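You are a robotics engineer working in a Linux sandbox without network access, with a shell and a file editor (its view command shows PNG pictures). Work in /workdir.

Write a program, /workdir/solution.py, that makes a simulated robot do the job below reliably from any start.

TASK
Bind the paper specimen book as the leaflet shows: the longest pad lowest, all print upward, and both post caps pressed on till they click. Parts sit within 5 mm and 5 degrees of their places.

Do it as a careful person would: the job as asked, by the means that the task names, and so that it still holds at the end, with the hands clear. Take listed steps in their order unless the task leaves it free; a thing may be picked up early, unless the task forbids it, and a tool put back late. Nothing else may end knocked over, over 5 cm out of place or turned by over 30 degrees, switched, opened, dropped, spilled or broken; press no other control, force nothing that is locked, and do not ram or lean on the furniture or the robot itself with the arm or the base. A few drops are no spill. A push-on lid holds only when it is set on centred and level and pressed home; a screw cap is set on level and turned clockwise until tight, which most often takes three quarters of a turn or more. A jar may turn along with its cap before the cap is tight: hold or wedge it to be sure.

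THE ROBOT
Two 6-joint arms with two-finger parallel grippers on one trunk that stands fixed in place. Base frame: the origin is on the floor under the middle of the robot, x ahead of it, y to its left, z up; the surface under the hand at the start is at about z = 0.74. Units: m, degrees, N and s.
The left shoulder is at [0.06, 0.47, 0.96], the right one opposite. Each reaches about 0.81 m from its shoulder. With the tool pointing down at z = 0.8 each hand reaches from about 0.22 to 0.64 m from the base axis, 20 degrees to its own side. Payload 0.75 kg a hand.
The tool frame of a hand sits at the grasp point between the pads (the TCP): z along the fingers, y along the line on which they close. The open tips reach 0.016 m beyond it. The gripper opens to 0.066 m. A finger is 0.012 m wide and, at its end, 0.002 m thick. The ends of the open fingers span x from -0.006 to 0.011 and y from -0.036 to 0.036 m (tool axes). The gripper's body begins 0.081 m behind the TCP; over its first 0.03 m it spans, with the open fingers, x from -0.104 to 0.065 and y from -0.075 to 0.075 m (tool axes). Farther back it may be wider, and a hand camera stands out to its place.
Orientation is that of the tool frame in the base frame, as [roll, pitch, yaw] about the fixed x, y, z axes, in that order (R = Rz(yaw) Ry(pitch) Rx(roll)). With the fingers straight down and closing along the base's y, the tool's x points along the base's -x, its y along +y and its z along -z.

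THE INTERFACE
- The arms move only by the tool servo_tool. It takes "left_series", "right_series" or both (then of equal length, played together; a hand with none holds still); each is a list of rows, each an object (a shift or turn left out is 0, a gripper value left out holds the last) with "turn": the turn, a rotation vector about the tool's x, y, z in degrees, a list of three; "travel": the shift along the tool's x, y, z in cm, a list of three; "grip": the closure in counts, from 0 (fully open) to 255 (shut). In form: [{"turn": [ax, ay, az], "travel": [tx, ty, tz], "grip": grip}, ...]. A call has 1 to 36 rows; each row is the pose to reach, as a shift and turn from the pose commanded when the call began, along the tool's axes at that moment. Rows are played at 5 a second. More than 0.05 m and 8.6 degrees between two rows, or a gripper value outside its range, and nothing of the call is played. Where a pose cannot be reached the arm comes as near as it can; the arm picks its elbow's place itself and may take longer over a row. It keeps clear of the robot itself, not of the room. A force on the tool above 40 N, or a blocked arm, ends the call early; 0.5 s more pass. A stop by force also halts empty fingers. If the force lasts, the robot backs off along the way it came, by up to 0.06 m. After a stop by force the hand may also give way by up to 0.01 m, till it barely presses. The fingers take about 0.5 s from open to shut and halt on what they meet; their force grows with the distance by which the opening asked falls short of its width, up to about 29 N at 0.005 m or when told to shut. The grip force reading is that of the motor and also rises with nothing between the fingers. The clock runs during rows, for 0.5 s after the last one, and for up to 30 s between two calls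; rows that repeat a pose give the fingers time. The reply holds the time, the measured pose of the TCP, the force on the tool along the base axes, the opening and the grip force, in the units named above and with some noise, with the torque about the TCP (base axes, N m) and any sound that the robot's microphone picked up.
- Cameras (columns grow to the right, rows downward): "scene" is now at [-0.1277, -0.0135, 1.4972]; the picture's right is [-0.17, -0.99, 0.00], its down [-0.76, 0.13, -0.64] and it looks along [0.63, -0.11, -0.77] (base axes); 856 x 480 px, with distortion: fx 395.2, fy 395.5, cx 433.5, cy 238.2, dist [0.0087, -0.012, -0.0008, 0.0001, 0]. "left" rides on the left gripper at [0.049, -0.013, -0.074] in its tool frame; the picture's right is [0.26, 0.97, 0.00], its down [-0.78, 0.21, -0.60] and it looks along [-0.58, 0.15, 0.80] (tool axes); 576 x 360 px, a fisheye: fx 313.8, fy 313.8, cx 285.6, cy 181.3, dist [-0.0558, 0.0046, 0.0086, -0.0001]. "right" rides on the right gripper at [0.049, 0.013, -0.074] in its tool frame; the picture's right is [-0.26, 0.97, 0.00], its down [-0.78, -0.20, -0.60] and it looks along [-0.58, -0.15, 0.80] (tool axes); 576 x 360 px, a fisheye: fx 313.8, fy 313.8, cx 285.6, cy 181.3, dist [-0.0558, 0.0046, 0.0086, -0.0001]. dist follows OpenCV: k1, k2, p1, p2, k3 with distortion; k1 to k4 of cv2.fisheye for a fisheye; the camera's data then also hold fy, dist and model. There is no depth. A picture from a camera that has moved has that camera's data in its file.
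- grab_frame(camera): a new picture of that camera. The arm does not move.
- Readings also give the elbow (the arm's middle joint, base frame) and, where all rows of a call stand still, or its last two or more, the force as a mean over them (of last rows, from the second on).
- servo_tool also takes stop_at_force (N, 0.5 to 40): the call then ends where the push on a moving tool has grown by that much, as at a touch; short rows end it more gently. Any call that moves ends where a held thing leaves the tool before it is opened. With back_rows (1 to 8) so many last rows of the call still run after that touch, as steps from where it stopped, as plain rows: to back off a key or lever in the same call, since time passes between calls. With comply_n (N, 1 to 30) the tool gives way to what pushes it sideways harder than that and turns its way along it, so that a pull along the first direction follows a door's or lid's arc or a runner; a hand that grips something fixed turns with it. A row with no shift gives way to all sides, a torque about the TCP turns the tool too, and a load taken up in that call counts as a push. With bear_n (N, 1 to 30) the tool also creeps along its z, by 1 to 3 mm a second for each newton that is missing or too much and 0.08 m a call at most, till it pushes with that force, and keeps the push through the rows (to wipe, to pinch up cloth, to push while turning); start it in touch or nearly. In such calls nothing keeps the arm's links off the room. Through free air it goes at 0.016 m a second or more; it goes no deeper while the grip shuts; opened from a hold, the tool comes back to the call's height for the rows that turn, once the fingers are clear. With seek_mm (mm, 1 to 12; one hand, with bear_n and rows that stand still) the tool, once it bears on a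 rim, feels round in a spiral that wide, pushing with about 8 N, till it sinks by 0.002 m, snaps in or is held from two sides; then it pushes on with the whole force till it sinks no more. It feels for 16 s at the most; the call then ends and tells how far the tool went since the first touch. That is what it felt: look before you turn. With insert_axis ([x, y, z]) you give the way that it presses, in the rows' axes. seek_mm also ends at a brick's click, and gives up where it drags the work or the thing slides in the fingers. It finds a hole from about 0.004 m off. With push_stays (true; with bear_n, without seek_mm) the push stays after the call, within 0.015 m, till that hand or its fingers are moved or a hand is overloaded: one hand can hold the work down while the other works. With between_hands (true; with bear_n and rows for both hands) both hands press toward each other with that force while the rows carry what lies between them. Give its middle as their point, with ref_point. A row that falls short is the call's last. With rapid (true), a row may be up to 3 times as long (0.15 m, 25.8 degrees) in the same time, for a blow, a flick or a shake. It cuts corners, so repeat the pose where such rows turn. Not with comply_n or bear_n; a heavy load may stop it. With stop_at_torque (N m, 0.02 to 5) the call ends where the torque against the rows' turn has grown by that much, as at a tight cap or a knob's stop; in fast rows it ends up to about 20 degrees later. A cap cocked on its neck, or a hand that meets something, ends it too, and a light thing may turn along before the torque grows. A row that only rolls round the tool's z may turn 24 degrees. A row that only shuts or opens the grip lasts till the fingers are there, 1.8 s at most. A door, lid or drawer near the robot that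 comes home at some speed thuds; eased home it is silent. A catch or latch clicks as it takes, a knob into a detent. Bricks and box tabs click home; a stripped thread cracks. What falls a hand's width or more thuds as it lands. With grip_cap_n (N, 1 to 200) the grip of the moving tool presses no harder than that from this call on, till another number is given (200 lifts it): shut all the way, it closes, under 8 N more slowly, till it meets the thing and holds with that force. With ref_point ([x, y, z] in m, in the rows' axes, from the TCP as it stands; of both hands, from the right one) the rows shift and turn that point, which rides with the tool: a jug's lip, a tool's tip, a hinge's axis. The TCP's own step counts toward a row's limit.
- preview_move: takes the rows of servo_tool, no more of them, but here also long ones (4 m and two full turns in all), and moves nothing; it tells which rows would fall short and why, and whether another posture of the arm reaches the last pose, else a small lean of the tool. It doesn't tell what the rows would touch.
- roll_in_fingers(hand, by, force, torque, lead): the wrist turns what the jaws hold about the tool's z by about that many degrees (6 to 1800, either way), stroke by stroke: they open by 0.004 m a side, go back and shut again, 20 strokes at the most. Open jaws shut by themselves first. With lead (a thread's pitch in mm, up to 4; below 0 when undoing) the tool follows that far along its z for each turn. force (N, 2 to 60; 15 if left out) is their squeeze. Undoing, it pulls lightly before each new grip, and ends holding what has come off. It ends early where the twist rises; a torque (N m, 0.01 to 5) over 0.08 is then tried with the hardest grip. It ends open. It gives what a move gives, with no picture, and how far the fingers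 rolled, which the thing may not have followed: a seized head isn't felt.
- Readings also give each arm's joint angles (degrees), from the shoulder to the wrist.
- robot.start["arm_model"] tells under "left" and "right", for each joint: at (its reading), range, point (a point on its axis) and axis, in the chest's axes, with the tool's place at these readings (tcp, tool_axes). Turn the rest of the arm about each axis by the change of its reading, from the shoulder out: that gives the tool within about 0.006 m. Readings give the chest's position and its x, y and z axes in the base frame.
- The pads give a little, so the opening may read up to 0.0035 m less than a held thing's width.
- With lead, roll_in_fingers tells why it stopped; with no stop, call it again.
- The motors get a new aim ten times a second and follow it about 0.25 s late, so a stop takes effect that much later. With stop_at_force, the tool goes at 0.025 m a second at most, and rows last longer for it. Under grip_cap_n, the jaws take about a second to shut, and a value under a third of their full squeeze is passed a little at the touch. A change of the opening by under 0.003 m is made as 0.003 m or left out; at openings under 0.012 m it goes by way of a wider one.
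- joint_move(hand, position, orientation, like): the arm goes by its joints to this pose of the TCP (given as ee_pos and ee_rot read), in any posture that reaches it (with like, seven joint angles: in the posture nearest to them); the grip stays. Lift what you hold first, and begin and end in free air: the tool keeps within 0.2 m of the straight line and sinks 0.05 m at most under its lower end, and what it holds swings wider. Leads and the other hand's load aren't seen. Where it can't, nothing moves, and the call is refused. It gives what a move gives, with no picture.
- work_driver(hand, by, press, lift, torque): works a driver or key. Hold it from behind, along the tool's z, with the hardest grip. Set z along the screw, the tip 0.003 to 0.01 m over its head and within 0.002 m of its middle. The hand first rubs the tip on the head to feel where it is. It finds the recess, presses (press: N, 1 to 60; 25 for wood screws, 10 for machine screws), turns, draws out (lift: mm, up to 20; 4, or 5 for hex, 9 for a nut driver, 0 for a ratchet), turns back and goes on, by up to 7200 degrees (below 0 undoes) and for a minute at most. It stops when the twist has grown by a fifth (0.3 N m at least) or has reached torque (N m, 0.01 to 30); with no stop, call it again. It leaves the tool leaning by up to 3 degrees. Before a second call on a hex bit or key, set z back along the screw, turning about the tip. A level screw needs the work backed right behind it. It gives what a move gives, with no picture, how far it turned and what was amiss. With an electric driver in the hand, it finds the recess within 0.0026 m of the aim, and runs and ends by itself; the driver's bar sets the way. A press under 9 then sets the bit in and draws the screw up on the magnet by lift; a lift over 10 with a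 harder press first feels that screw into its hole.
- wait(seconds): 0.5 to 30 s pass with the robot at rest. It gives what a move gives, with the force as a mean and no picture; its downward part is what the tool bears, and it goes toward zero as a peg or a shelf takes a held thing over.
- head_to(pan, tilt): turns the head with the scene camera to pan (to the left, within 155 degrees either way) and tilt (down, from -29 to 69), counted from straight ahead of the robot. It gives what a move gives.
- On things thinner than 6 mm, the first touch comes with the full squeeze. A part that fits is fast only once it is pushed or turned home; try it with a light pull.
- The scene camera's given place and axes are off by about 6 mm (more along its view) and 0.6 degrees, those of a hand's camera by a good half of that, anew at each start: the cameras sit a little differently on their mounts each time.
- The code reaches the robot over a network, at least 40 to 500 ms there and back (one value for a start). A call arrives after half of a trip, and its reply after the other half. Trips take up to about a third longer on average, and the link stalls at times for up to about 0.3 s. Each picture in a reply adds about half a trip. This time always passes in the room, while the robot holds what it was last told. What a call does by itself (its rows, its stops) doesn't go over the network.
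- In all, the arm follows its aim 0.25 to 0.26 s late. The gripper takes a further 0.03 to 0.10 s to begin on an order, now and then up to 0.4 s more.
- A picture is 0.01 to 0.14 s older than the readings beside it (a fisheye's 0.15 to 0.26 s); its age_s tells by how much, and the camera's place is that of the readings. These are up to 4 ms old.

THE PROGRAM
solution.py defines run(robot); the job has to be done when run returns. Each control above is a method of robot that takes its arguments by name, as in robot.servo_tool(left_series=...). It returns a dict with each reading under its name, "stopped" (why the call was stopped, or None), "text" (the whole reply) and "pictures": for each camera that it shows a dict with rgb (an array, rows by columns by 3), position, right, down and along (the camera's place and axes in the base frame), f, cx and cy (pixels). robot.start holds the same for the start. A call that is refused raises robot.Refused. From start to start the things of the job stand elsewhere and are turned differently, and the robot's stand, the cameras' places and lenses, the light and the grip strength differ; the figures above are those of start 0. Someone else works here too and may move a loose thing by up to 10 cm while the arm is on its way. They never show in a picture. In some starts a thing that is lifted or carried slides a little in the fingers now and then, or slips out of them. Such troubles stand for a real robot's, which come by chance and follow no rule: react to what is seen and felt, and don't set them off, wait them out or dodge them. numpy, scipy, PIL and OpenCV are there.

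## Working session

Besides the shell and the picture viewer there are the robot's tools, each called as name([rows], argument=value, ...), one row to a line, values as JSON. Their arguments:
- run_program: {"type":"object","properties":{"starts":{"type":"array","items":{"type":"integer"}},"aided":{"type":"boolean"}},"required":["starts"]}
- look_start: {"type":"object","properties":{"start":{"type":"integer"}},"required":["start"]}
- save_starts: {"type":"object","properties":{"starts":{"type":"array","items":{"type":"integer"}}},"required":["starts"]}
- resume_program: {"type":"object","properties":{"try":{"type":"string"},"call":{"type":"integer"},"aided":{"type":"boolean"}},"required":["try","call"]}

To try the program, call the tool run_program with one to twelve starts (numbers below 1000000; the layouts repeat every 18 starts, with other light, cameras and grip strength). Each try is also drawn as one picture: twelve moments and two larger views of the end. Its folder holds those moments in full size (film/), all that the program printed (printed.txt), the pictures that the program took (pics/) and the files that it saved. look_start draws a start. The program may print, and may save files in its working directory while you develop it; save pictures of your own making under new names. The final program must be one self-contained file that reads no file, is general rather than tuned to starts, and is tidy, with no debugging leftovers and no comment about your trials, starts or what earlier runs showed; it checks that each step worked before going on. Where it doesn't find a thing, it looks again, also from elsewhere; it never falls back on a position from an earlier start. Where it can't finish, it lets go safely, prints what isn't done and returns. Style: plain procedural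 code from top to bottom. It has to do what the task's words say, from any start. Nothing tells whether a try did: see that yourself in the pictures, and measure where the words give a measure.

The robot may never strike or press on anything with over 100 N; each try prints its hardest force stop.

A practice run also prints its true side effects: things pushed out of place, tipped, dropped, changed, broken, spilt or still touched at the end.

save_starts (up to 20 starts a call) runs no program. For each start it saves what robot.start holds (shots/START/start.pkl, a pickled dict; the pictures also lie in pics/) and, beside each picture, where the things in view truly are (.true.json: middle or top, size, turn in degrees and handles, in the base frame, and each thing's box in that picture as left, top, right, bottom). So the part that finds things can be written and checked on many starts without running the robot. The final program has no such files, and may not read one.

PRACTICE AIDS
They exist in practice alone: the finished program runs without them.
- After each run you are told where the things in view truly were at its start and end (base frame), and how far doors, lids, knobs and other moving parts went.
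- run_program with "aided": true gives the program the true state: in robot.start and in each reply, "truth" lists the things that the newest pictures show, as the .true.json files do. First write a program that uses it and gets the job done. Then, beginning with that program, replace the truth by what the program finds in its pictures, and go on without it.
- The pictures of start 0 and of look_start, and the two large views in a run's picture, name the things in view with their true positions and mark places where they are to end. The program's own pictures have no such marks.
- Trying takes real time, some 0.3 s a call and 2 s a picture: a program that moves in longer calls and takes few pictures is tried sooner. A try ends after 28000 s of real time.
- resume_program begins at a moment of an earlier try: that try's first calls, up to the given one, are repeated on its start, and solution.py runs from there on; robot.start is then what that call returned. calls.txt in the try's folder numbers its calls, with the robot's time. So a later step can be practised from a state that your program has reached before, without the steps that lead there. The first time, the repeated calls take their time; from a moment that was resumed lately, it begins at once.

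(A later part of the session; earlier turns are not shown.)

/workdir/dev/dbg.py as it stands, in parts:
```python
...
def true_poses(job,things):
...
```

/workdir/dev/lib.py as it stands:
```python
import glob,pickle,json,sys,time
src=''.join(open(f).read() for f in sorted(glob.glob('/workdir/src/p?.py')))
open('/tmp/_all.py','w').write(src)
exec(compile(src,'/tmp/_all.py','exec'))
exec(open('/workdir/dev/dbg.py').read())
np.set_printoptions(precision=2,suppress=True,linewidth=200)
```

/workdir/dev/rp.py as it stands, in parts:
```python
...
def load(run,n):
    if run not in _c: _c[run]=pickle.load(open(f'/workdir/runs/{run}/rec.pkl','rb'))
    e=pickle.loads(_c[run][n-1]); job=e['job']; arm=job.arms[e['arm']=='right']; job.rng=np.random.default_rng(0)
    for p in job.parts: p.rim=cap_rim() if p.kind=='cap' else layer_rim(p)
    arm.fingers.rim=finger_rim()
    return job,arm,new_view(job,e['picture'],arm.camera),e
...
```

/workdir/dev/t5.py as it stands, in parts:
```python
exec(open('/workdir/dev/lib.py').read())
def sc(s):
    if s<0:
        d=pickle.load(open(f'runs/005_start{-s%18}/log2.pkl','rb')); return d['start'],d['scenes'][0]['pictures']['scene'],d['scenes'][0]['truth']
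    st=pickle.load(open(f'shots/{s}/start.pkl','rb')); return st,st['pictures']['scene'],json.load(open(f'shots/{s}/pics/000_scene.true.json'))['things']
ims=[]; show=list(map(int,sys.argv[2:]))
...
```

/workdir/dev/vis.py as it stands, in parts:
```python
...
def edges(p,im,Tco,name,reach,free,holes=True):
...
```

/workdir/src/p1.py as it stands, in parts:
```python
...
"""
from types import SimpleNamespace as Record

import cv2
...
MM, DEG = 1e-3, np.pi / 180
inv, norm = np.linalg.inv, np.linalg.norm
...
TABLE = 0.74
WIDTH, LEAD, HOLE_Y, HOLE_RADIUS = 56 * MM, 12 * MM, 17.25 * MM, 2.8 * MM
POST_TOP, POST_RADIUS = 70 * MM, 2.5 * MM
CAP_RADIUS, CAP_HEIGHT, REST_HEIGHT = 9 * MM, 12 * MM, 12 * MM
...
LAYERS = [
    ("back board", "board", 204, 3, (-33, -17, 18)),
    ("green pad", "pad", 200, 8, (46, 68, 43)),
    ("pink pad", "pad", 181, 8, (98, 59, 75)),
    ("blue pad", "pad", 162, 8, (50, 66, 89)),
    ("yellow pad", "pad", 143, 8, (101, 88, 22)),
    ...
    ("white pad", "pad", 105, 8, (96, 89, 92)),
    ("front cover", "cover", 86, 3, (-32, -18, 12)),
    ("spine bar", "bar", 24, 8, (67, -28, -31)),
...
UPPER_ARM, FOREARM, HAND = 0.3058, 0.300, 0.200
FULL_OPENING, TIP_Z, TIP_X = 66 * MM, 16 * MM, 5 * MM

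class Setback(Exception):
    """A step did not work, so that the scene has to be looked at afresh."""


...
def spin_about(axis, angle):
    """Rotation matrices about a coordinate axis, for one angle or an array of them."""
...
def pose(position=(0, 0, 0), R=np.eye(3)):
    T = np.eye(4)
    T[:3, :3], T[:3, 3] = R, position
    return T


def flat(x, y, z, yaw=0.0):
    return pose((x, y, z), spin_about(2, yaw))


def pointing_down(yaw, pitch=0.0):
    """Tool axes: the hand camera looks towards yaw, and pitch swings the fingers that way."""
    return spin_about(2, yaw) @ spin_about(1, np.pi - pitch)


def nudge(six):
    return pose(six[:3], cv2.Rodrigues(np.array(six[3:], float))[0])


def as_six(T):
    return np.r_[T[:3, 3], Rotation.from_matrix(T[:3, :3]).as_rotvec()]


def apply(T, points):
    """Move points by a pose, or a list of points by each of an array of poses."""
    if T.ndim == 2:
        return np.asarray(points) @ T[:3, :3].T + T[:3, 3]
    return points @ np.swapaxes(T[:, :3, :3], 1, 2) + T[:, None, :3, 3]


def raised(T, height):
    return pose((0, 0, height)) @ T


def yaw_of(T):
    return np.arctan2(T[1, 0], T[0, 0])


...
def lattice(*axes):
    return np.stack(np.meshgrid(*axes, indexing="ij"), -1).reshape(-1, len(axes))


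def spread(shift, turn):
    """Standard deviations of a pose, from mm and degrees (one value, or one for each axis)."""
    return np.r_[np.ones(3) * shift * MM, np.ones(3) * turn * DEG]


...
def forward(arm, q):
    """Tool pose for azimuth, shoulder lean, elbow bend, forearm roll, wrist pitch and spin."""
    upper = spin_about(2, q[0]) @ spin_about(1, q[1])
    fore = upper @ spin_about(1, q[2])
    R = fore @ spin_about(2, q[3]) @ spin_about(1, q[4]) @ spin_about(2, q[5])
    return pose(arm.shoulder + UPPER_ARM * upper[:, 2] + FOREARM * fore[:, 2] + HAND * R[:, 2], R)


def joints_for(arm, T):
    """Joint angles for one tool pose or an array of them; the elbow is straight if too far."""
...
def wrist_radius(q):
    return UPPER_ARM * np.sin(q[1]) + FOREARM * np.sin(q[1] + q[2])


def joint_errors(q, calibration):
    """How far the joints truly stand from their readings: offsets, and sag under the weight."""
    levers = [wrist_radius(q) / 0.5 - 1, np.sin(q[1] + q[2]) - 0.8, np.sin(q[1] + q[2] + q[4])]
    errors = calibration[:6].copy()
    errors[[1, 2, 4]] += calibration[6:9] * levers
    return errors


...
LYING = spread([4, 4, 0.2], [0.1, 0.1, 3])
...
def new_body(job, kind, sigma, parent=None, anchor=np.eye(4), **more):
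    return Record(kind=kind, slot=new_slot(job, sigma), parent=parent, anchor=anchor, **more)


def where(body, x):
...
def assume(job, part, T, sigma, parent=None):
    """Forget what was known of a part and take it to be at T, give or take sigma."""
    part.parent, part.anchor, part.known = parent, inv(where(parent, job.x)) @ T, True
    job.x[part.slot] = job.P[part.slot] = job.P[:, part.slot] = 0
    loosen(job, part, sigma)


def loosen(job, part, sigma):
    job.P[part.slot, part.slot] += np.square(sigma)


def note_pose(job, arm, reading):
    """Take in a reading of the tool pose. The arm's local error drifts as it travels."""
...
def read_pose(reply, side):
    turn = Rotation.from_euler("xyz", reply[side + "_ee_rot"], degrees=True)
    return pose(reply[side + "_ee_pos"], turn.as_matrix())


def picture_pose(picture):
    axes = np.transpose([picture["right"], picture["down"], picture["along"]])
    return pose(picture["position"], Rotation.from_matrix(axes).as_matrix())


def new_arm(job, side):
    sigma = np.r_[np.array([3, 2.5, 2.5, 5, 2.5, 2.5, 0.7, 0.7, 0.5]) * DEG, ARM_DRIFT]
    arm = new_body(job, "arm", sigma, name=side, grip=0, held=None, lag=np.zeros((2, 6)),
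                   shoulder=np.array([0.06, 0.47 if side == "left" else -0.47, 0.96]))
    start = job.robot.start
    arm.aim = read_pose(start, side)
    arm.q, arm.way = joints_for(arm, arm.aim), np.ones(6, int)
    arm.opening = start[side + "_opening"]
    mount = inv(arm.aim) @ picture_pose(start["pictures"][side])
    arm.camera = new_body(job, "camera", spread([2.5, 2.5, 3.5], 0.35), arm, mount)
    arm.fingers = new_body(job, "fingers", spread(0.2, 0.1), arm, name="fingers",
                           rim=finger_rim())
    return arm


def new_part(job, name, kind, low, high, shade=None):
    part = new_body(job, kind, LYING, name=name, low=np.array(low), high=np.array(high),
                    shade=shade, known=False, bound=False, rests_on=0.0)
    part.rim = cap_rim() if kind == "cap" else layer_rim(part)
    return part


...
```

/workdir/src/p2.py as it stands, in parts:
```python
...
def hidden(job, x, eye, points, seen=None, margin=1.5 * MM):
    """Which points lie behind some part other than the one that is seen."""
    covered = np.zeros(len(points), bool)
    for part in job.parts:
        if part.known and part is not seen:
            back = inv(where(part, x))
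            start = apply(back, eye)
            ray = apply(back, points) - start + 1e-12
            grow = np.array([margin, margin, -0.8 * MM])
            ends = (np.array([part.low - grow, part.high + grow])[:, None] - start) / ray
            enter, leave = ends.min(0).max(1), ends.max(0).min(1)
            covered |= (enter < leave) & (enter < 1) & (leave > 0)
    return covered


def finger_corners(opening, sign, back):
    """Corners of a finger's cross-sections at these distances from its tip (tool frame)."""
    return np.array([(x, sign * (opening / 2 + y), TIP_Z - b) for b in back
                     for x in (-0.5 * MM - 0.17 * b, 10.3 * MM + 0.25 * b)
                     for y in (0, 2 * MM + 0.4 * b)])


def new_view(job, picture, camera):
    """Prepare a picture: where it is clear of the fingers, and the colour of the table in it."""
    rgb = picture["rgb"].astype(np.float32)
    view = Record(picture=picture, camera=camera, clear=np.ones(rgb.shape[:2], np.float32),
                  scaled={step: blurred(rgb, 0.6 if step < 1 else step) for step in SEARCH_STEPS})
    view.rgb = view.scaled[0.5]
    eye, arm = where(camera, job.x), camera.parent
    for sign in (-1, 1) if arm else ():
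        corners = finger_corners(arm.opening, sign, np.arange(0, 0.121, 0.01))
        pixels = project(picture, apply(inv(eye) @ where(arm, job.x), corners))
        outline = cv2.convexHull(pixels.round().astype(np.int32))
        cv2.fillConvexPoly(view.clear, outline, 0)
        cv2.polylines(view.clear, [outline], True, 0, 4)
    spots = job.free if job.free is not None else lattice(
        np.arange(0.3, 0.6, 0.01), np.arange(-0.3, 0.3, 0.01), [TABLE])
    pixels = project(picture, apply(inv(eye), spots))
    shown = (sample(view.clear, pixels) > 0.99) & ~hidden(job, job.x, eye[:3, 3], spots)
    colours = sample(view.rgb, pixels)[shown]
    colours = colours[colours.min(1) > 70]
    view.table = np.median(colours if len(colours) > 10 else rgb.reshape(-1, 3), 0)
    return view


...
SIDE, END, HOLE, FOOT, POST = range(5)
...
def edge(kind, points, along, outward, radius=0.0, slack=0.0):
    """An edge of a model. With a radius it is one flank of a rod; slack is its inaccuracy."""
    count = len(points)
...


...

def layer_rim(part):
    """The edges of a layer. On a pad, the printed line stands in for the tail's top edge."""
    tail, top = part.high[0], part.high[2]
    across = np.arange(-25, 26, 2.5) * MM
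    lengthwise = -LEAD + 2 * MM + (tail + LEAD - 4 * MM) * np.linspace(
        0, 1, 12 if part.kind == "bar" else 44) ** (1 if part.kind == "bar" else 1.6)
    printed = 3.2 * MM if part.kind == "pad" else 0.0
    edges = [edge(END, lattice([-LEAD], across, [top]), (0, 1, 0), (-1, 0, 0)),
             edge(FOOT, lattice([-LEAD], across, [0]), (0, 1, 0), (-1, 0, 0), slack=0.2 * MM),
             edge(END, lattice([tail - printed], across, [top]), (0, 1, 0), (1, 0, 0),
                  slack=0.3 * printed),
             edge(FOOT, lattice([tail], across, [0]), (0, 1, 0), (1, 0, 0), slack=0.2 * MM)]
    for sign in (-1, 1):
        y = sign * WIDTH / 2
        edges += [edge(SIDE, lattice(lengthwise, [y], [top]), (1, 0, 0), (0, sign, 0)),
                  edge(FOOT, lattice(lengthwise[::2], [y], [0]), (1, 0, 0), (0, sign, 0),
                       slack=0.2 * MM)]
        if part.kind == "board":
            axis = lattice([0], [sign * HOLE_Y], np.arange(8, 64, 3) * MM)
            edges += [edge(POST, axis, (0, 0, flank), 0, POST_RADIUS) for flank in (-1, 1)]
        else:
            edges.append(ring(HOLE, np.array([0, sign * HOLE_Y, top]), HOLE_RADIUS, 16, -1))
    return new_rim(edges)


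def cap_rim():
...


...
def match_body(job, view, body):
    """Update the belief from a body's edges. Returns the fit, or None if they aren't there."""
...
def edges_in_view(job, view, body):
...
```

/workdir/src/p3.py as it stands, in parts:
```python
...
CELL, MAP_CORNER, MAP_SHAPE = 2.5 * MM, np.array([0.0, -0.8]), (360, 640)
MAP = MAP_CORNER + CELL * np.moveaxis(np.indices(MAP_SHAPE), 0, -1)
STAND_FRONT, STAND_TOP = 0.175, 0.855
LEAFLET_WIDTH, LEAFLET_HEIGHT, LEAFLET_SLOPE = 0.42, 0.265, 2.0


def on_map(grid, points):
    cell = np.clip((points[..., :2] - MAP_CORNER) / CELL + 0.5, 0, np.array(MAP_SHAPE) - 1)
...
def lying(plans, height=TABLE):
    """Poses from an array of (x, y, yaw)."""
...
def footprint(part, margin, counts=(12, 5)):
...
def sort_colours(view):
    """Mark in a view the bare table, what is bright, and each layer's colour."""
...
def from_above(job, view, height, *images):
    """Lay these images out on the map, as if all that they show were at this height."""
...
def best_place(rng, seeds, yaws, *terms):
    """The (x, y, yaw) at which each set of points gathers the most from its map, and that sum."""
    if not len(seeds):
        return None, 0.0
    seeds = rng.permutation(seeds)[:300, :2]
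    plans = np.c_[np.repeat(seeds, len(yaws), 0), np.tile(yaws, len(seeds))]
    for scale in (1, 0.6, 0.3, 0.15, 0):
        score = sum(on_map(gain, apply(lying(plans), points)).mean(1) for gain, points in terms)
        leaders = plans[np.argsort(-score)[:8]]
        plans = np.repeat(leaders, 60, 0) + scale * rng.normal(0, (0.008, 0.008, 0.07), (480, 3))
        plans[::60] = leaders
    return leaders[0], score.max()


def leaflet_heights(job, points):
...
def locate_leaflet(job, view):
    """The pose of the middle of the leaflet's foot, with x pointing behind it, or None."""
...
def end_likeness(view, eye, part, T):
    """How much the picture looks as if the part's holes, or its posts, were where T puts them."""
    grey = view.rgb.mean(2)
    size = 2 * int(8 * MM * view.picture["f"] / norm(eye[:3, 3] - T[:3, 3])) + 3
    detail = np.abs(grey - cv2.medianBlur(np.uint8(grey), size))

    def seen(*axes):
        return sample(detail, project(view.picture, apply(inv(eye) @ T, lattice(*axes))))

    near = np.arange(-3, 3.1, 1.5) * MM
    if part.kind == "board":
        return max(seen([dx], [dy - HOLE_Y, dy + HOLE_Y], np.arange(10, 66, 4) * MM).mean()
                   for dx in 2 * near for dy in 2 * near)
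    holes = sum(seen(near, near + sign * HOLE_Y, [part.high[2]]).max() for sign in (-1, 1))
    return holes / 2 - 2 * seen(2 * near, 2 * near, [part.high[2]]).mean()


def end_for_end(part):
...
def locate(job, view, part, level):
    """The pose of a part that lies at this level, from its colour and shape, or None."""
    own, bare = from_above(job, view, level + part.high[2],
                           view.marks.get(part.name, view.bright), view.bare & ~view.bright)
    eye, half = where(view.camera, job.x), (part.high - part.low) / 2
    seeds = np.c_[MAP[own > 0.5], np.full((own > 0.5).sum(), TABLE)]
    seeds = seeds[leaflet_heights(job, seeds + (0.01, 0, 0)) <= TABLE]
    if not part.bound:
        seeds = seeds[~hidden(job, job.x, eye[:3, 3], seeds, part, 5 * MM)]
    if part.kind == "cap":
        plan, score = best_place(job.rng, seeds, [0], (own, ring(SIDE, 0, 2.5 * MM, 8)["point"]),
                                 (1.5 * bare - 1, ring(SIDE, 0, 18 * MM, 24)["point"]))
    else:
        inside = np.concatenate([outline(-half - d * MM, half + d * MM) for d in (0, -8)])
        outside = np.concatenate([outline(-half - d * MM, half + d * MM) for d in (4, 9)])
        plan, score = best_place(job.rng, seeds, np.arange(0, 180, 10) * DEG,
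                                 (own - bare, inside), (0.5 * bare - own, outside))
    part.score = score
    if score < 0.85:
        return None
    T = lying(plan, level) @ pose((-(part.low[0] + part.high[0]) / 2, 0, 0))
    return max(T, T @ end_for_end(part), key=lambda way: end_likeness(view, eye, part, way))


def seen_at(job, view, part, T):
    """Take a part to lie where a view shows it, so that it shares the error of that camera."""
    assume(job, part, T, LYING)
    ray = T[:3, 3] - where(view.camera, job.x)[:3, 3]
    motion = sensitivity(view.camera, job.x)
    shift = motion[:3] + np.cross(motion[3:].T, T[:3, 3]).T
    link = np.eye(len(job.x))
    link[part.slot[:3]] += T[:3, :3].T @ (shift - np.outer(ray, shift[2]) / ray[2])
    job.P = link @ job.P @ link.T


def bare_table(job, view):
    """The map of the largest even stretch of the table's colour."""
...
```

View /workdir/v.png

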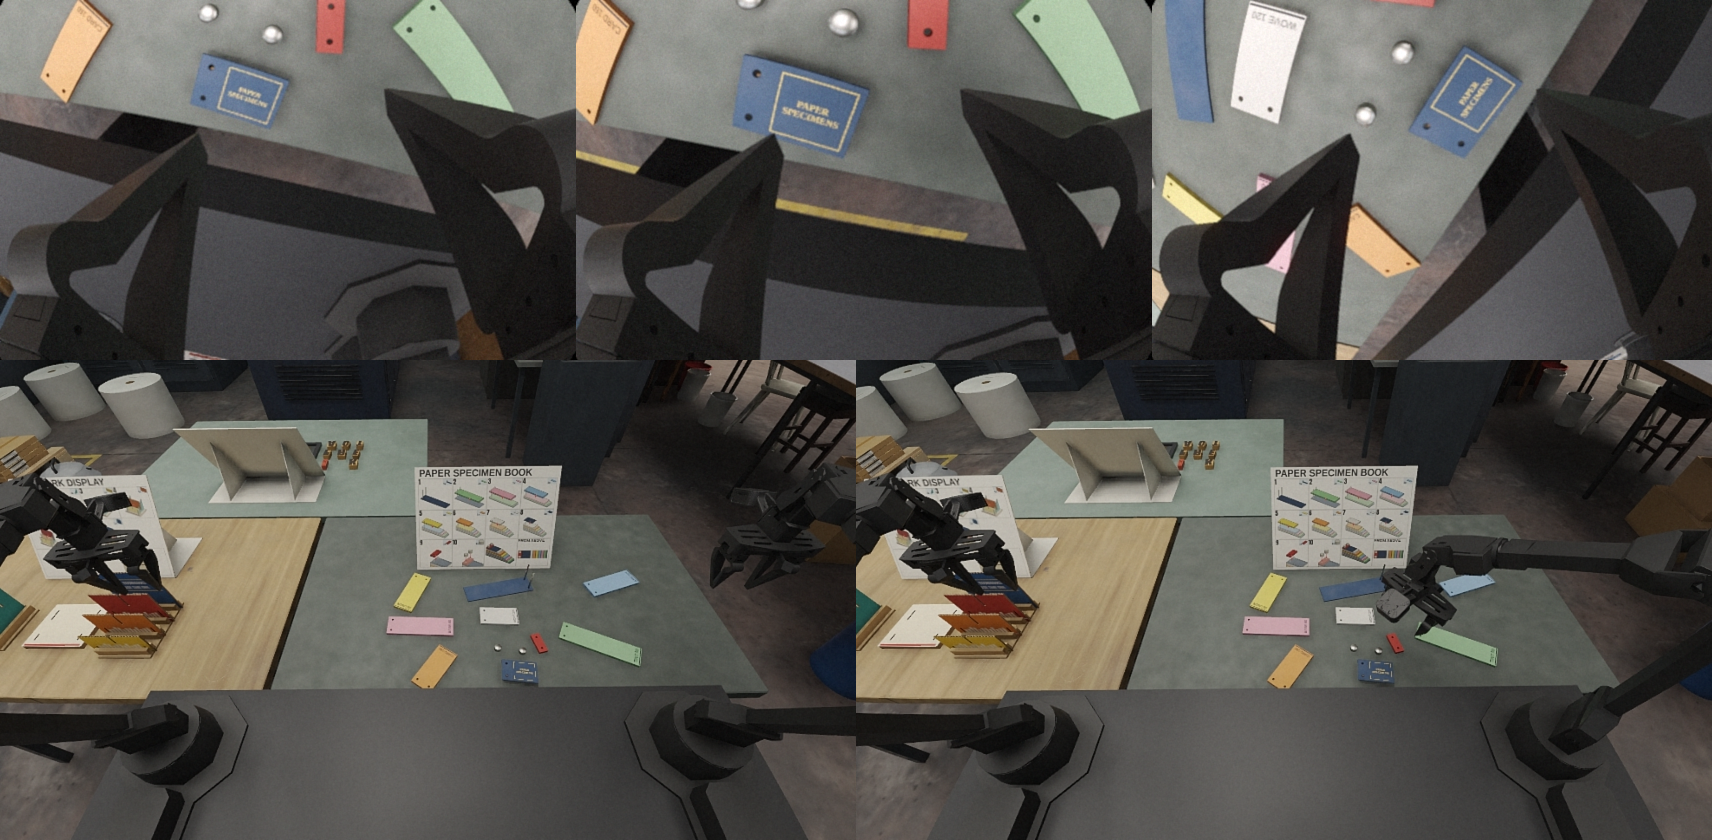

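```bash
cd /workdir; python - <<'E'
p='/workdir/src/p1.py'; s=open(p).read()
s=s.replace('''from types import SimpleNamespace as Record
''','''from types import SimpleNamespace
''').replace('''class Setback(Exception):''','''class Record(SimpleNamespace):
    __eq__, __ne__, __hash__ = object.__eq__, object.__ne__, object.__hash__


class Setback(Exception):''')
s=s.replace('''    return UPPER_ARM * np.sin(q[1]) + FOREARM * np.sin(q[1] + q[2])
''','''    return UPPER_ARM * np.sin(q[..., 1]) + FOREARM * np.sin(q[..., 1] + q[..., 2])
''').replace('''    levers = [wrist_radius(q) / 0.5 - 1, np.sin(q[1] + q[2]) - 0.8, np.sin(q[1] + q[2] + q[4])]
    errors = calibration[:6].copy()
    errors[[1, 2, 4]] += calibration[6:9] * levers
    return errors
''','''    errors, forearm = np.zeros(q.shape) + calibration[:6], q[..., 1] + q[..., 2]
    errors[..., 1] += calibration[6] * (wrist_radius(q) / 0.5 - 1)
    errors[..., 2] += calibration[7] * (np.sin(forearm) - 0.8)
    errors[..., 4] += calibration[8] * np.sin(forearm + q[..., 4])
    return errors
''')
s=s.replace('''def loosen(job, part, sigma):
    job.P[part.slot, part.slot] += np.square(sigma)
''','''def loosen(job, part, sigma, frame=np.eye(4)):
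    """Allow that a part has moved by sigma along and about the axes of a frame within it."""
    R = frame[:3, :3]
    motions = np.block([[R, np.cross(frame[:3, 3], R.T).T], [0 * R, R]]) * sigma
    job.P[np.ix_(part.slot, part.slot)] += motions @ motions.T
''')
a=s.index('def new_part'); s=s[:a]+'''def new_part(job, name, kind, low, high, shade=None, seat=0.0):
    """A part with its bounds, its colour and the height of its place in the book."""
    return new_body(job, kind, LYING, name=name, low=np.array(low), high=np.array(high),
                    shade=shade, seat=seat, known=False, bound=kind == "board", tries=Counter())


def new_job(robot):
    job = Record(robot=robot, x=np.zeros(0), P=np.zeros((0, 0)), leaflet=None, table=None,
                 parts=[], open_posts=[-HOLE_Y, HOLE_Y], rng=np.random.default_rng(0))
    job.head = new_body(job, "camera", spread(6, 0.6))
    job.arms = [new_arm(job, side) for side in ("left", "right")]
    height = 0.0
    for name, kind, length, thickness, shade in LAYERS:
        high = (length * MM - LEAD, WIDTH / 2, thickness * MM)
        job.parts.append(new_part(job, name, kind, (-LEAD, -WIDTH / 2, 0), high, shade, height))
        height += thickness * MM
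    for name in ("first cap", "second cap"):
        job.parts.append(new_part(job, name, "cap", (-CAP_RADIUS, -CAP_RADIUS, 0),
                                  (CAP_RADIUS, CAP_RADIUS, CAP_HEIGHT), seat=height))
    for part in job.parts:
        part.rim = cap_rim() if part.kind == "cap" else layer_rim(part, posts=part.bound)
    job.board = job.top = job.parts[0]
    job.rest = new_part(job, "cover rest", "rest", (-2 * MM, -18 * MM, -REST_HEIGHT),
                        (66 * MM, 18 * MM, 0))
    return job


'''
s=s.replace("from types import","from collections import Counter\nfrom types import").replace("arm.q, arm.way = joints_for(arm, arm.aim), np.ones(6, int)","arm.q, arm.way = joints_for(arm, arm.aim), np.zeros(6)").replace("name=side, grip=0, held=None, lag=np.zeros((2, 6)),","name=side, grip=0, held=None, parked=False,\n                   lag=np.zeros((2, 6)),")
open(p,'w').write(s)

p='/workdir/src/p2.py'; s=open(p).read()
s=s.replace("    for part in job.parts:\n        if part.known and part is not seen:","    for part in job.parts + [job.rest]:\n        if part.known and part is not seen:")
s=s.replace('''    spots = job.free if job.free is not None else lattice(
        np.arange(0.3, 0.6, 0.01), np.arange(-0.3, 0.3, 0.01), [TABLE])
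''','''    spots = lattice(np.arange(0.25, 0.65, 0.01), np.arange(-0.5, 0.5, 0.01), [TABLE])
    spots = spots[on_map(job.table, spots) if job.table is not None else abs(spots[:, 1]) < 0.3]
''')
s=s.replace('''def layer_rim(part):
    """The edges of a layer. On a pad, the printed line stands in for the tail's top edge."""''','''def layer_rim(part, posts):
    """The edges of a layer, and of the posts that stand out of it if it is the book's top.

    On a pad, the printed line stands in for the tail's top edge.
    """''')
s=s.replace('''        if part.kind == "board":
            axis = lattice([0], [sign * HOLE_Y], np.arange(8, 64, 3) * MM)
            edges += [edge(POST, axis, (0, 0, flank), 0, POST_RADIUS) for flank in (-1, 1)]
        else:
            edges.append(''','''        if posts:
            axis = lattice([0], [sign * HOLE_Y], np.arange(top + 3 * MM, 0.064 - part.seat, 0.002))
            edges += [edge(POST, axis, (0, 0, flank), 0, POST_RADIUS) for flank in (-1, 1)]
        elif not part.bound:
            edges.append(''')
s=s.replace('''        return None
    job.x, job.P = fit.x, inv(fit.information)''','''        return None
    if (fit.x - job.x) @ np.linalg.solve(job.P, fit.x - job.x) > 40:
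        return None
    job.x, job.P = fit.x, inv(fit.information)''')
open(p,'w').write(s)

p='/workdir/src/p3.py'; s=open(p).read()
s=s.replace('''    own, bare = from_above(job, view, level + part.high[2],
                           view.marks.get(part.name, view.bright), view.bare & ~view.bright)
''','''    own, bare, shown = from_above(job, view, level + part.high[2], view.marks.get(
        part.name, view.bright), view.bare & ~view.bright, True)
''').replace('''                                 (own - bare, inside), (0.5 * bare - own, outside))''','''                                 (own - bare + 0.5 * (1 - shown), inside),
                                 (0.5 * bare - own + 0.3 * (1 - shown), outside))''').replace("score < 0.85:\n        return None\n    T","score < 0.82:\n        return None\n    T")
s=s.replace("    assume(job, part, T, LYING)\n    ray","    assume(job, part, T, LYING * LOOSER.get(part.kind, 1))\n    ray")
s=s.replace("LEAFLET_WIDTH, LEAFLET_HEIGHT, LEAFLET_SLOPE = 0.42, 0.265, 2.0\n","""LEAFLET_WIDTH, LEAFLET_HEIGHT, LEAFLET_SLOPE = 0.42, 0.265, 2.0
# The cover may lie on its rest or on the table, and the bar's direction is hard to see.
LOOSER = {"cover": (1.3, 1.3, 30, 5, 5, 1.5), "bar": (1, 1, 1, 1, 1, 2.5)}
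""")
s+='''def take_picture(job, camera):
    arm = camera.parent
    name = arm.name if arm else "scene"
    picture = job.robot.grab_frame(camera=name)["pictures"][name]
    if arm:
        note_pose(job, arm, picture_pose(picture) @ inv(camera.anchor))
    else:
        camera.anchor = picture_pose(picture)
    return new_view(job, picture, camera)


def agrees(part, found, believed):
    """The found pose, turned end for end if that is nearer, and whether it is as believed."""
    if part.kind == "cap":
        return found, norm((found - believed)[:2, 3]) < 10 * MM
    if (inv(believed) @ found)[0, 0] < 0:
        found = found @ end_for_end(part)
    middle = (part.low + part.high) / 2
    turn = abs(yaw_of(inv(believed) @ found)) * part.high[0]
    return found, max(norm((apply(found, middle) - apply(believed, middle))[:2]), turn) < 10 * MM


def find_book(job, view):
    """Find the board, or what is bound so far by its topmost long layer."""
    layer = [part for part in job.parts if part.bound and part.kind not in ("bar", "cap")][-1]
    found, believed = locate(job, view, layer, TABLE + layer.seat), where(layer, job.x)
    if found is None:
        return
    aligned, same = agrees(layer, found, believed)
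    if not (same and job.board.known):
        found = found if layer is job.board else aligned
        seen_at(job, view, job.board, raised(found, -layer.seat))
        job.board.tries.clear()


def find_parts(job, view, parts):
    """Find these loose parts. One that doesn't show is still taken to be where it was."""
    eye = where(view.camera, job.x)[:3, 3]
    earlier = {part: where(part, job.x) for part in parts if part.known}
    for part in parts:
        part.known = False
    for part, T in earlier.items():
        if hidden(job, job.x, eye, apply(raised(T, part.high[2]), footprint(part, 0))).mean() > 0.3:
            part.known = True
    for part in [part for part in parts if not part.known]:
        found = locate(job, view, part, TABLE + (part.kind == "cover") * REST_HEIGHT / 2)
        if found is not None:
            if part in earlier and agrees(part, found, earlier[part])[1]:
                found = earlier[part]
            else:
                part.tries.clear()
            seen_at(job, view, part, found)
    for part in earlier:
        part.known = True


def survey(job):
    """Look over the table with the head camera."""
    view = take_picture(job, job.head)
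    sort_colours(view)
    leaflet = locate_leaflet(job, view)
    job.leaflet, job.table = job.leaflet if leaflet is None else leaflet, bare_table(job, view)
    if job.leaflet is None:
        raise Setback("the leaflet is not to be seen")
    find_book(job, view)
    find_parts(job, view, [part for part in job.parts if not part.bound])


def look(job, arm, *wanted):
    """Match what a hand's camera shows. Raises if a wanted part is not where it was."""
    view = take_picture(job, arm.camera)
    if arm.grip == 0:
        match_body(job, view, arm.fingers)
    others = {part: edges_in_view(job, view, part) for part in job.parts
              if part.known and part not in wanted and part.kind != "cap"}
    others = [part for part in sorted(others, key=others.get, reverse=True) if others[part] > 40]
    fits = {part: match_body(job, view, part) for part in list(wanted) + others[:4]}
    for part in wanted:
        if fits[part] is None:
            if part.bound:
                loosen(job, job.board, spread([5, 5, 0], [0, 0, 4]))
            else:
                loosen(job, part, spread(4, 5))
            fits[part] = match_body(job, view, part)
        if fits[part] is None:
            raise Setback(f"the {part.name} is not where it was")
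    return {part: fit for part, fit in fits.items() if fit}


'''
open(p,'w').write(s)
E
cat > src/p4.py <<'E'
# ---------------------------------------------------------------- moving the arms

JOINT_LOW = np.array([-170, -60, 14, -170, 5, -173]) * DEG
JOINT_HIGH = np.array([170, 80.5, 160, 170, 124, 173]) * DEG
FINGERTIPS = np.array([TIP_X, 0, TIP_Z])


def readings_for(job, arm, T):
    """The joint readings at which the tool truly is at T, or at each of an array of poses."""
    own = job.x[arm.slot]
    q = joints_for(arm, T @ inv(nudge(own[9:])))
    return q - joint_errors(q, own)


def leeway(q):
    """Degrees that the joints keep from their limits; the shoulder's count double."""
    return (np.minimum(q - JOINT_LOW, JOINT_HIGH - q) * (1, 2, 1, 1, 1, 1)).min(-1) / DEG


def joint_aims(arm, q, way):
    """The aims that overcome weight and friction, for joints that go this way or stay (0)."""
    radius = wrist_radius(q)
    weight = np.array([0, -2.91 * radius, -0.32, 0, 0, 0])
    friction = np.array([0.17, 0.3 + 1.85 * radius, 0.44, 0.1, 0.2, 0.3])
    return q + (weight + way * friction) * DEG + (arm.lag * [1 - way, 1 + way]).sum(0) / 2


def take_reply(job, arm, reply):
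    note_pose(job, arm, read_pose(reply, arm.name))
    arm.opening, arm.reply, arm.parked = reply[arm.name + "_opening"], reply, False


def send(job, arm, aims, **options):
    """Play these aims as rows, split up to keep within the limits on rows and calls."""
    poses, last = [], arm.aim
    for aim in aims:
        step = as_six(inv(last) @ aim)
        count = int(max(norm(step[:3]) / 0.045, norm(step[3:]) / (8 * DEG))) + 1
        poses += [last @ nudge(step * (k + 1) / count) for k in range(count)]
        last = aim
    while poses:
        rows = []
        for aim in poses[:36]:
            step = as_six(inv(arm.aim) @ aim)
            if norm(step[3:]) > 150 * DEG:
                break
            rows.append({"travel": (100 * step[:3]).tolist(), "turn": (step[3:] / DEG).tolist(),
                         "grip": arm.grip})
        take_reply(job, arm, job.robot.servo_tool(**{arm.name + "_series": rows}, **options))
        arm.aim, poses = poses[len(rows) - 1], poses[len(rows):]
        if arm.reply["stopped"] or "bear_n" in options:
            arm.aim = forward(arm, arm.q)
        if arm.reply["stopped"]:
            raise Setback(f"the {arm.name} arm was stopped: {arm.reply['stopped']}")


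def reset_aim(job, arm):
    """Make sure of the aim from which the rows count, by a move in the joints."""
    angles = Rotation.from_matrix(arm.aim[:3, :3]).as_euler("xyz", degrees=True)
    take_reply(job, arm, job.robot.joint_move(
        hand=arm.name, position=arm.aim[:3, 3].tolist(), orientation=angles.tolist()))


def line(arm, start, end, step):
    """Poses along a straight line, turning the way that the wrist's range allows."""
    first, last = joints_for(arm, start), joints_for(arm, end)
    turn = np.abs(last - first)[3:].max() + abs(last[0] - first[0])
    count = int(max(norm(end[:3, 3] - start[:3, 3]) / step, turn / (10 * DEG))) + 1
    return [pose(start[:3, 3] + share * (end[:3, 3] - start[:3, 3]),
                 forward(arm, first + share * (last - first))[:3, :3])
            for share in np.arange(1, count + 1) / count]


def follow(job, arm, readings):
    """Lead the joints through these readings and come to rest at the last."""
    if leeway(readings[-1]) < -2:
        raise Setback(f"the {arm.name} arm does not reach that far")
    aims, reached = [], arm.q
    for q in readings:
        turns = np.abs(q - reached) > np.array([0.15, 0.15, 0.15, 0.3, 0.2, 0.5]) * DEG
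        arm.way = np.where(turns, np.sign(q - reached), arm.way)
        reached = np.where(turns, q, reached)
        aims.append(forward(arm, joint_aims(arm, q, arm.way)))
    send(job, arm, aims + aims[-1:] * 2)


def move(job, arm, T, step=0.015):
    follow(job, arm, readings_for(job, arm, np.array(line(arm, where(arm, job.x), T, step))))


def come_down(job, arm, T):
    """Come down to T from just above, each joint turning steadily one way, and learn its lag."""
    end, top = readings_for(job, arm, T), readings_for(job, arm, raised(T, 5 * MM))
    top -= np.where([0, 1, 1, 0, 1, 0], np.sign(end - top), 1) * DEG
    follow(job, arm, [top, top] + list(np.linspace(top, end, 9)))
    arm.lag += 0.5 * np.clip(end - arm.q, -0.6 * DEG, 0.6 * DEG) * [arm.way < 0, arm.way > 0]


def inch(job, arm, turn, extra=0.0):
    """Turn some joints a little, while friction holds the others."""
    q, arm.way = arm.q, np.zeros(6)
    still, going = joint_aims(arm, q, arm.way), joint_aims(arm, q + turn, np.sign(turn)) + extra
    aims = [still + share * (going - still) for share in (0.5, 0.7, 0.85, 1, 1)]
    send(job, arm, [forward(arm, aim) for aim in aims + [joint_aims(arm, q + turn, arm.way)]])


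def land(job, arm, T, spot, within, beyond=0.0):
    """From just above, bring a spot of the tool to where it is at T, and on beyond that.

    Azimuth and elbow correct the place, and the shoulder alone makes the last of the way.
    """
    gap, extra = 4 * MM, np.zeros((2, 6))
    for attempt in range(9):
        q, now = arm.q, apply(where(arm, job.x), spot)
        J = np.array([apply(forward(arm, q + 1e-6 * axis) - forward(arm, q), spot) / 1e-6
                      for axis in np.eye(6)[:3]]).T
        turn = np.r_[np.linalg.solve(J, apply(T, spot) - now), 0, 0, 0]
        sideways = np.abs(turn[:3]) * norm(J - np.outer(J[:, 1], J[2] / J[2, 1]), axis=0)
        drop = -turn[1] * J[2, 1]
        if (norm(sideways) < within and drop > 0) or attempt == 8:
            break
        turn[:3] *= sideways > 0.6 * within
        turn[1] = (gap - drop) / J[2, 1] * (not gap / 2 < drop < 2 * gap)
        ways = np.array([turn < 0, turn > 0])
        inch(job, arm, turn, (extra * ways).sum(0) - 0.05 * DEG * np.sign(turn))
        extra += 0.7 * ways * (q + turn - arm.q)
    drop = now[2] - apply(T, spot)[2] + beyond
    inch(job, arm, np.eye(6)[1] * drop / -J[2, 1])


def set_opening(job, arm, opening):
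    arm.grip = int(round(255 * (1 - opening / FULL_OPENING)))
    send(job, arm, [arm.aim] * 5)


E
cat > src/p5.py <<'E'
# ---------------------------------------------------------------- planning

HOVER = 0.07
FINGER_POINTS = np.concatenate([finger_corners(FULL_OPENING, sign, np.r_[0, 1, 2, 4, 6, 8] * 0.01)
                                for sign in (-1, 1)])
BODY_POINTS = np.r_[lattice(np.linspace(-0.045, 0.065, 5), np.linspace(-0.075, 0.075, 7), [-0.081]),
                    lattice([-0.104, -0.075], np.linspace(-0.05, 0.05, 5), [-0.095])]


def obstacles(job, *left_out):
    """Maps of the heights that the fingers, and the body of the hand, have to keep above."""
    cells = np.dstack([MAP, np.full(MAP_SHAPE, TABLE)])
    heights = leaflet_heights(job, cells)
    parts = [part for part in job.parts + [job.rest] if part.known and part not in left_out]
    boxes = [(where(part, job.x), part.low, part.high) for part in parts]
    if job.board in parts:
        posts = np.array([POST_RADIUS, HOLE_Y + POST_RADIUS, POST_TOP])
        boxes.append((where(job.board, job.x), -posts, posts))
    for T, low, high in boxes:
        local = apply(inv(T), cells)[..., :2]
        inside = ((local > low[:2]) & (local < high[:2])).all(-1)
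        heights[inside] = np.maximum(heights[inside], T[2, 3] + high[2])
    near, far = (cv2.dilate(heights, cv2.getStructuringElement(cv2.MORPH_ELLIPSE, (size, size)))
                 for size in (5, 13))
    near[near <= TABLE], far = 0, far + 0.01
    near[MAP[..., 0] < STAND_FRONT] = far[MAP[..., 0] < STAND_FRONT] = STAND_TOP
    return Record(fingers=near, body=far)


def clear_of(heights, poses, points, margin=0.0):
    points = apply(poses, points)
    return (points[..., 2] > on_map(heights, points) + margin).all(1)


def ease(job, arm, tools, heights, rise=HOVER):
    """The joints' leeway at these tool poses and above them; zero where the hand has no room."""
    room = np.maximum(0, np.minimum(leeway(readings_for(job, arm, tools)),
                                    leeway(readings_for(job, arm, raised(tools, rise)))))
    for grid, points in ((heights.body, BODY_POINTS), (heights.fingers, FINGER_POINTS)):
        room[room > 0] *= clear_of(grid, tools[room > 0], points)
    return room


def new_grip(part, use, along, turn=0, pitch=0):
    """A place for the fingertips on a part: astride it, or on top of it to drag it."""
    height = {"cap": 3 * MM, "bar": 1.5 * MM, "pad": 1.5 * MM}.get(part.kind, -2 * MM)
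    if use == "drag":
        height = part.high[2]
    tool = pose((along, 0, height + 5.5 * MM * abs(np.sin(pitch * DEG))),
                pointing_down(turn * DEG, pitch * DEG)) @ pose(-FINGERTIPS)
    off_middle = abs(along - (part.low[0] + part.high[0]) / 2)
    return Record(use=use, tool=tool, turn=turn * DEG, key=(use, along, turn, pitch),
                  width=(part.high - part.low)[int(turn % 180 == 0)],
                  cost=abs(pitch + 5) / 25 + 30 * off_middle + 4 * (use == "drag"))


def grips_for(part, use):
    """All grips by which a part can be bound, carried or dragged."""
    middle, length = (part.low[0] + part.high[0]) / 2, part.high[0] - part.low[0]
    if use == "bind":
        if part.kind in ("cap", "bar"):
            return [new_grip(part, use, 0, turn)
                    for turn in range(0, 360, 30 if part.kind == "cap" else 180)]
        return [new_grip(part, use, 4 * MM + 0.1 * max(0, length - 0.1))]
    if use == "drag":
        return [new_grip(part, use, middle, turn, pitch) for turn in range(0, 360, 30)
                for pitch in (-35, -20, 20, 35) if part.kind != "cap"]
    turns = range(0, 360, {"cap": 30, "bar": 90}.get(part.kind, 180))
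    shifts = [0] if length < 0.05 else [0, -0.2 * length, 0.2 * length]
    return [new_grip(part, use, middle + shift, turn, pitch) for shift in shifts for turn in turns
            for pitch in (0, -18, 18, -35, 35)
            if part.kind != "board" or (shift >= 0 and pitch * np.cos(turn * DEG) <= 0)]


def binding_ease(job, arm, boards, heights):
    """How freely an arm can work at the posts, for each of these poses of the board."""
    corners = [pose((x, y, z), pointing_down(0)) @ pose(-FINGERTIPS)
               for x, y, z in ((0.02, 0, 0.004), (0, -HOLE_Y, 0.06), (0, HOLE_Y, 0.06))]
    return np.min([ease(job, arm, boards @ tool, heights, 0.095 - tool[2, 3] + TIP_Z)
                   for tool in corners], 0)


def binders(job):
    """The arms that can work at the posts where the board now lies."""
    heights = obstacles(job, *[part for part in job.parts if part.bound or part.kind == "cap"])
    return [arm for arm in job.arms
            if binding_ease(job, arm, where(job.board, job.x)[None], heights)[0] > 10]


def strain(room):
    return 12 / np.maximum(room, 1e-3)


def usable_grips(job, part, use, arms, heights):
    """The arms and grips that get at a part where it lies, each with its cost."""
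    grips, found = grips_for(part, use), []
    tools = where(part, job.x) @ np.array([grip.tool for grip in grips]).reshape(-1, 4, 4)
    for arm in arms:
        for grip, room in zip(grips, ease(job, arm, tools, heights)):
            failures = part.tries[arm.name, grip.key]
            if room > 3 and failures < 3:
                found.append((grip.cost + strain(room) + 2 * failures, arm, grip))
    return sorted(found, key=lambda option: option[0])


def work_left(job, part, places, heights):
    """A cost for what is still to do before a part can be bound from each of these places."""
    def best(use, arms):
        return np.max([ease(job, arm, places @ grip.tool, heights)
                       for arm in arms for grip in grips_for(part, use)
                       if use == "bind" or grip.key[2] % 90 == 0], 0)

    if part is job.board:
        arms = job.arms
        ready = np.max([binding_ease(job, arm, places, heights) for arm in arms], 0) - 14
    else:
        arms = binders(job)
        ready = best("bind", arms) - 7
    middles = apply(places, [(part.low + part.high) / 2])[:, 0]
    distance = np.min([norm(middles - arm.shoulder, axis=1) for arm in job.arms], 0)
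    return np.min([strain(ready) * (1 + 3 * (part is job.board)),
                   10 + strain(best("carry", arms) - 7),
                   20 + strain(best("carry", job.arms) - 7), 40 * distance + 10], 0)


def free_places(job, part, heights, margin):
    """A sample of poses in which a part would lie on bare table, with a margin round it."""
    local = apply(inv(where(part, job.x)), np.dstack([MAP, np.full(MAP_SHAPE, TABLE)]))[..., :2]
    own = ((local > part.low[:2] - 0.015) & (local < part.high[:2] + 0.015)).all(-1)
    free = (job.table | own) & (heights.fingers == 0)
    places = lying(job.rng.uniform((0.24, -0.45, -np.pi), (0.62, 0.45, np.pi), (150000, 3)))
    for counts in ((2, 2), (4, 3), (18, 7)):
        places = places[on_map(free, apply(places, footprint(part, margin, counts))).all(1)]
    return places[:3000]


def drag_places(job, part, heights):
    """A sample of poses to which a part can be slid in a straight line."""
    shifts = lying(job.rng.uniform((-0.1, -0.1, 0), (0.1, 0.1, 0), (600, 3)), 0)
    now = where(part, job.x)
    for share in np.linspace(0.3, 1, 8):
        points = apply(now, footprint(part, 2 * MM, (18, 7))) + share * shifts[:, None, :3, 3]
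        shifts = shifts[((on_map(heights.fingers, points) == 0) & (points[..., 0] > 0.23)).all(1)]
    return shifts @ now


def plan_shift(job, part):
    """The arm, grip and place that bring a part nearest to being bound."""
    with_it = [other for other in job.parts if other.bound] if part.bound else [part]
    heights, now, plans = obstacles(job, *with_it), where(part, job.x), []
    for use, margin, penalty in (("carry", 0.015, 0), ("carry", 0.004, 2), ("drag", 0, 0)):
        options = usable_grips(job, part, use, job.arms, heights)
        if not options or any(plan[0] < 4 + penalty for plan in plans):
            continue
        places = (drag_places(job, part, heights) if use == "drag"
                  else free_places(job, part, heights, margin))
        if len(places):
            way = apply(places - now, footprint(part, 0, (2, 2)))
            left = work_left(job, part, places, heights) + 5 * norm(way, axis=2).max(1) + penalty
            for cost, arm, grip in options[:24]:
                total = cost + left + strain(ease(job, arm, places @ grip.tool, heights) - 3)
                plans.append((total.min(), arm, grip, places[total.argmin()]))
    if not any(plan[0] < 100 for plan in plans):
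        raise Setback(f"no arm gets at the {part.name}")
    return min(plans, key=lambda plan: plan[0])[1:]


def lifted(job, arm, T, level):
    """T, raised towards this level as far as the arm reaches."""
    options = np.array([raised(T, h) for h in np.linspace(0, max(0, level - T[2, 3]), 12)])
    return options[np.flatnonzero(np.r_[True, leeway(readings_for(job, arm, options[1:])) > 1])[-1]]


def plan_route(job, arm, goal):
    """The lowest clear way up, across and down, turning nearer to the shoulder if need be."""
    start, heights, points = where(arm, job.x), obstacles(job, arm.held), FINGER_POINTS
    if arm.held:
        points = np.r_[points, apply(inv(start) @ where(arm.held, job.x), footprint(arm.held, 0))]
    for level in np.arange(0.80, 1.0, 0.025):
        first, last = lifted(job, arm, start, level), lifted(job, arm, goal, level)
        ends = joints_for(arm, np.array([first, last]))
        azimuth = ends[:, 0].mean()
        for radius in (0, 0.48, 0.4, 0.32):
            spot = np.r_[arm.shoulder[:2] + radius * spin_about(2, azimuth)[:2, 0], level]
            turning = [pose(spot, pointing_down(azimuth - spin)) for spin in ends[:, 5] if radius]
            stops = [first] + turning + [last]
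            way = np.concatenate([line(arm, a, b, 0.03) for a, b in zip(stops, stops[1:])])
            if (clear_of(heights.body, way, points, 0.012).all()
                    and clear_of(heights.body, way, BODY_POINTS, 0.01).all()
                    and leeway(readings_for(job, arm, way)).min() > -1):
                return np.concatenate([line(arm, start, first, 0.015), way,
                                       line(arm, last, goal, 0.02)])
    raise Setback(f"the {arm.name} arm has no clear way")


def travel(job, arm, goal):
    follow(job, arm, readings_for(job, arm, plan_route(job, arm, goal)))


E
cat > dev/t9.py <<'E'
exec(open('/workdir/dev/lib.py').read())
def layout(s,job):
    th={}
    for k in (s,s+18):
      for f in glob.glob(f'shots/{k}/pics/000_*.true.json'):
        for t in json.load(open(f))['things']: th[(t['name'],tuple(np.round(t['centre'],2)) if 'cap' in t['name'] else 0)]=t
    return list(th.values())
for s in eval(sys.argv[1]):
    st=pickle.load(open(f'shots/{s}/start.pkl','rb')); job=new_job(Record(start=st)); tr=layout(s,job); tp=true_poses(job,tr); t0=time.time()
    rng=np.random.default_rng(int(sys.argv[2]))
    if int(sys.argv[2]):
        for a in job.arms: job.x[a.slot[:6]]=rng.normal(0,2*DEG,6)
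    pic=st['pictures']['scene']; job.head.anchor=picture_pose(pic); view=new_view(job,pic,job.head); sort_colours(view)
    lf=[t for t in tr if 'leaflet' in t['name']]
    job.leaflet=flat(*lf[0]['centre'][:2],TABLE,lf[0]['yaw']*DEG+np.pi/2)@pose((-.092,0,0)) if lf else locate_leaflet(job,view)
    if job.leaflet is None: job.leaflet=flat(.72,0,TABLE)
    for p in job.parts:
        if p.name in tp: assume(job,p,tp[p.name],LYING)
    near=min(apply(where(p,job.x),footprint(p,0))[:,0].min() for p in job.parts if p.known)-0.015
    assume(job,job.rest,tp['front cover'],LYING); out=''
    PARK={a:pose((0.28,np.sign(a.shoulder[1])*0.55,1.05),pointing_down(0)) for a in job.arms}
    def put(arm,T): arm.q=readings_for(job,arm,T)
    def carry(arm,part,grip,goal):
        put(arm,PARK[arm]); plan_route(job,arm,raised(where(part,job.x)@grip.tool,HOVER)); T=where(part,job.x); put(arm,T@grip.tool); assume(job,part,T,LYING,arm); arm.held=part
        put(arm,raised(T@grip.tool,.025))
        if grip.use!='drag': r=plan_route(job,arm,goal)
        arm.held=None; assume(job,part,T,LYING); put(arm,raised(goal,.03)); plan_route(job,arm,PARK[arm])
    try:
      for part in job.parts:
        if not part.known: continue
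        for k in range(6):
            job.table=(cv2.dilate(obstacles(job).fingers,np.ones((5,5)))==0)&(MAP[...,0]>max(near,.235))
            if part is job.board:
                if binders(job): out+=' '+'/'.join(a.name[0] for a in binders(job))+':'; break
            else:
                o=usable_grips(job,part,'bind',binders(job),obstacles(job,part,job.rest))
                if o:
                    _,arm,g=o[0]; G=flat(0,0,0,-g.turn)@g.tool; carry(arm,part,g,where(job.board,job.x)@pose((.01,0,.09))@G); assume(job,part,where(job.board,job.x)@pose((0,0,part.seat)),LYING); part.bound=True; break
            if part.kind=='cover': job.rest.known=False
            arm,g,T=plan_shift(job,part); d=norm((T-where(part,job.x))[:2,3]); dy=yaw_of(inv(T)@where(part,job.x))/DEG
            out+=f" {part.name[:3]}.{arm.name[0]}{'D' if g.use=='drag' else ''}{g.key[3] or ''}"+(f'({d*100:.0f}cm,{dy:.0f})' if part is job.board else '')
            carry(arm,part,g,raised(T@g.tool,.025)); assume(job,part,T,LYING); job.rest.known=True
        else: out+=' STUCK'
    except Setback as e: out+=f' !!{part.name}: {e}'
    print(s,f'{time.time()-t0:.0f}s',out,flush=True)
E
(python dev/t9.py "range(9)" 0 > /tmp/a.txt 2>&1 &  python dev/t9.py "range(9,18)" 0 > /tmp/b.txt 2>&1; wait); cat /tmp/a.txt /tmp/b.txt
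```

```text
0 15s  r: pin.l blu.r yel.l-35 ora.l
1 13s  l: gre.r blu.rD-35 blu.r whi.r !!spine bar: no arm gets at the spine bar
2 29s  bac.rD-35(9cm,-0) bac.l-35(42cm,25) l: gre.r-35 gre.l-35 blu.rD-20 blu.r-35 blu.l-35 yel.lD-35 yel.l whi.r-35 whi.l-18 fro.l-35 fir.r-18 sec.r-18
3 11s  l: blu.r-18 spi.r
4 19s  r: gre.r-18 pin.r-18 blu.r yel.l-35 ora.l whi.r-18
5 14s  r: pin.l yel.l-18 ora.r
6 15s  l: blu.r whi.r fir.r
7 22s  l: gre.rD-20 blu.r blu.l-35 whi.l-35 fir.l-18
8 15s  r: yel.l-18 ora.l spi.r
9 15s  l: blu.r-18 spi.r fir.r sec.l-18
10 14s  l: blu.r-18 whi.r fir.l-18 sec.l-18
11 12s  l: gre.r blu.r-18 whi.r
12 13s  l: blu.r-35 whi.l-18 sec.r
13 11s  l: gre.r blu.r-35 whi.r-18 !!spine bar: no arm gets at the spine bar
14 24s  l: gre.r gre.r gre.r gre.l-35 ora.l-18 sec.r
15 19s  l: gre.r blu.l-35 whi.r fro.lD-20 spi.l18 sec.r
16 21s  bac.r-35(32cm,-68) r: pin.l-35 yel.lD-20 yel.l-35 ora.l-35 fro.r-18 sec.r-18
17 22s  bac.l35(41cm,29) l: gre.r blu.r18 whi.r fir.r-35 sec.r
```

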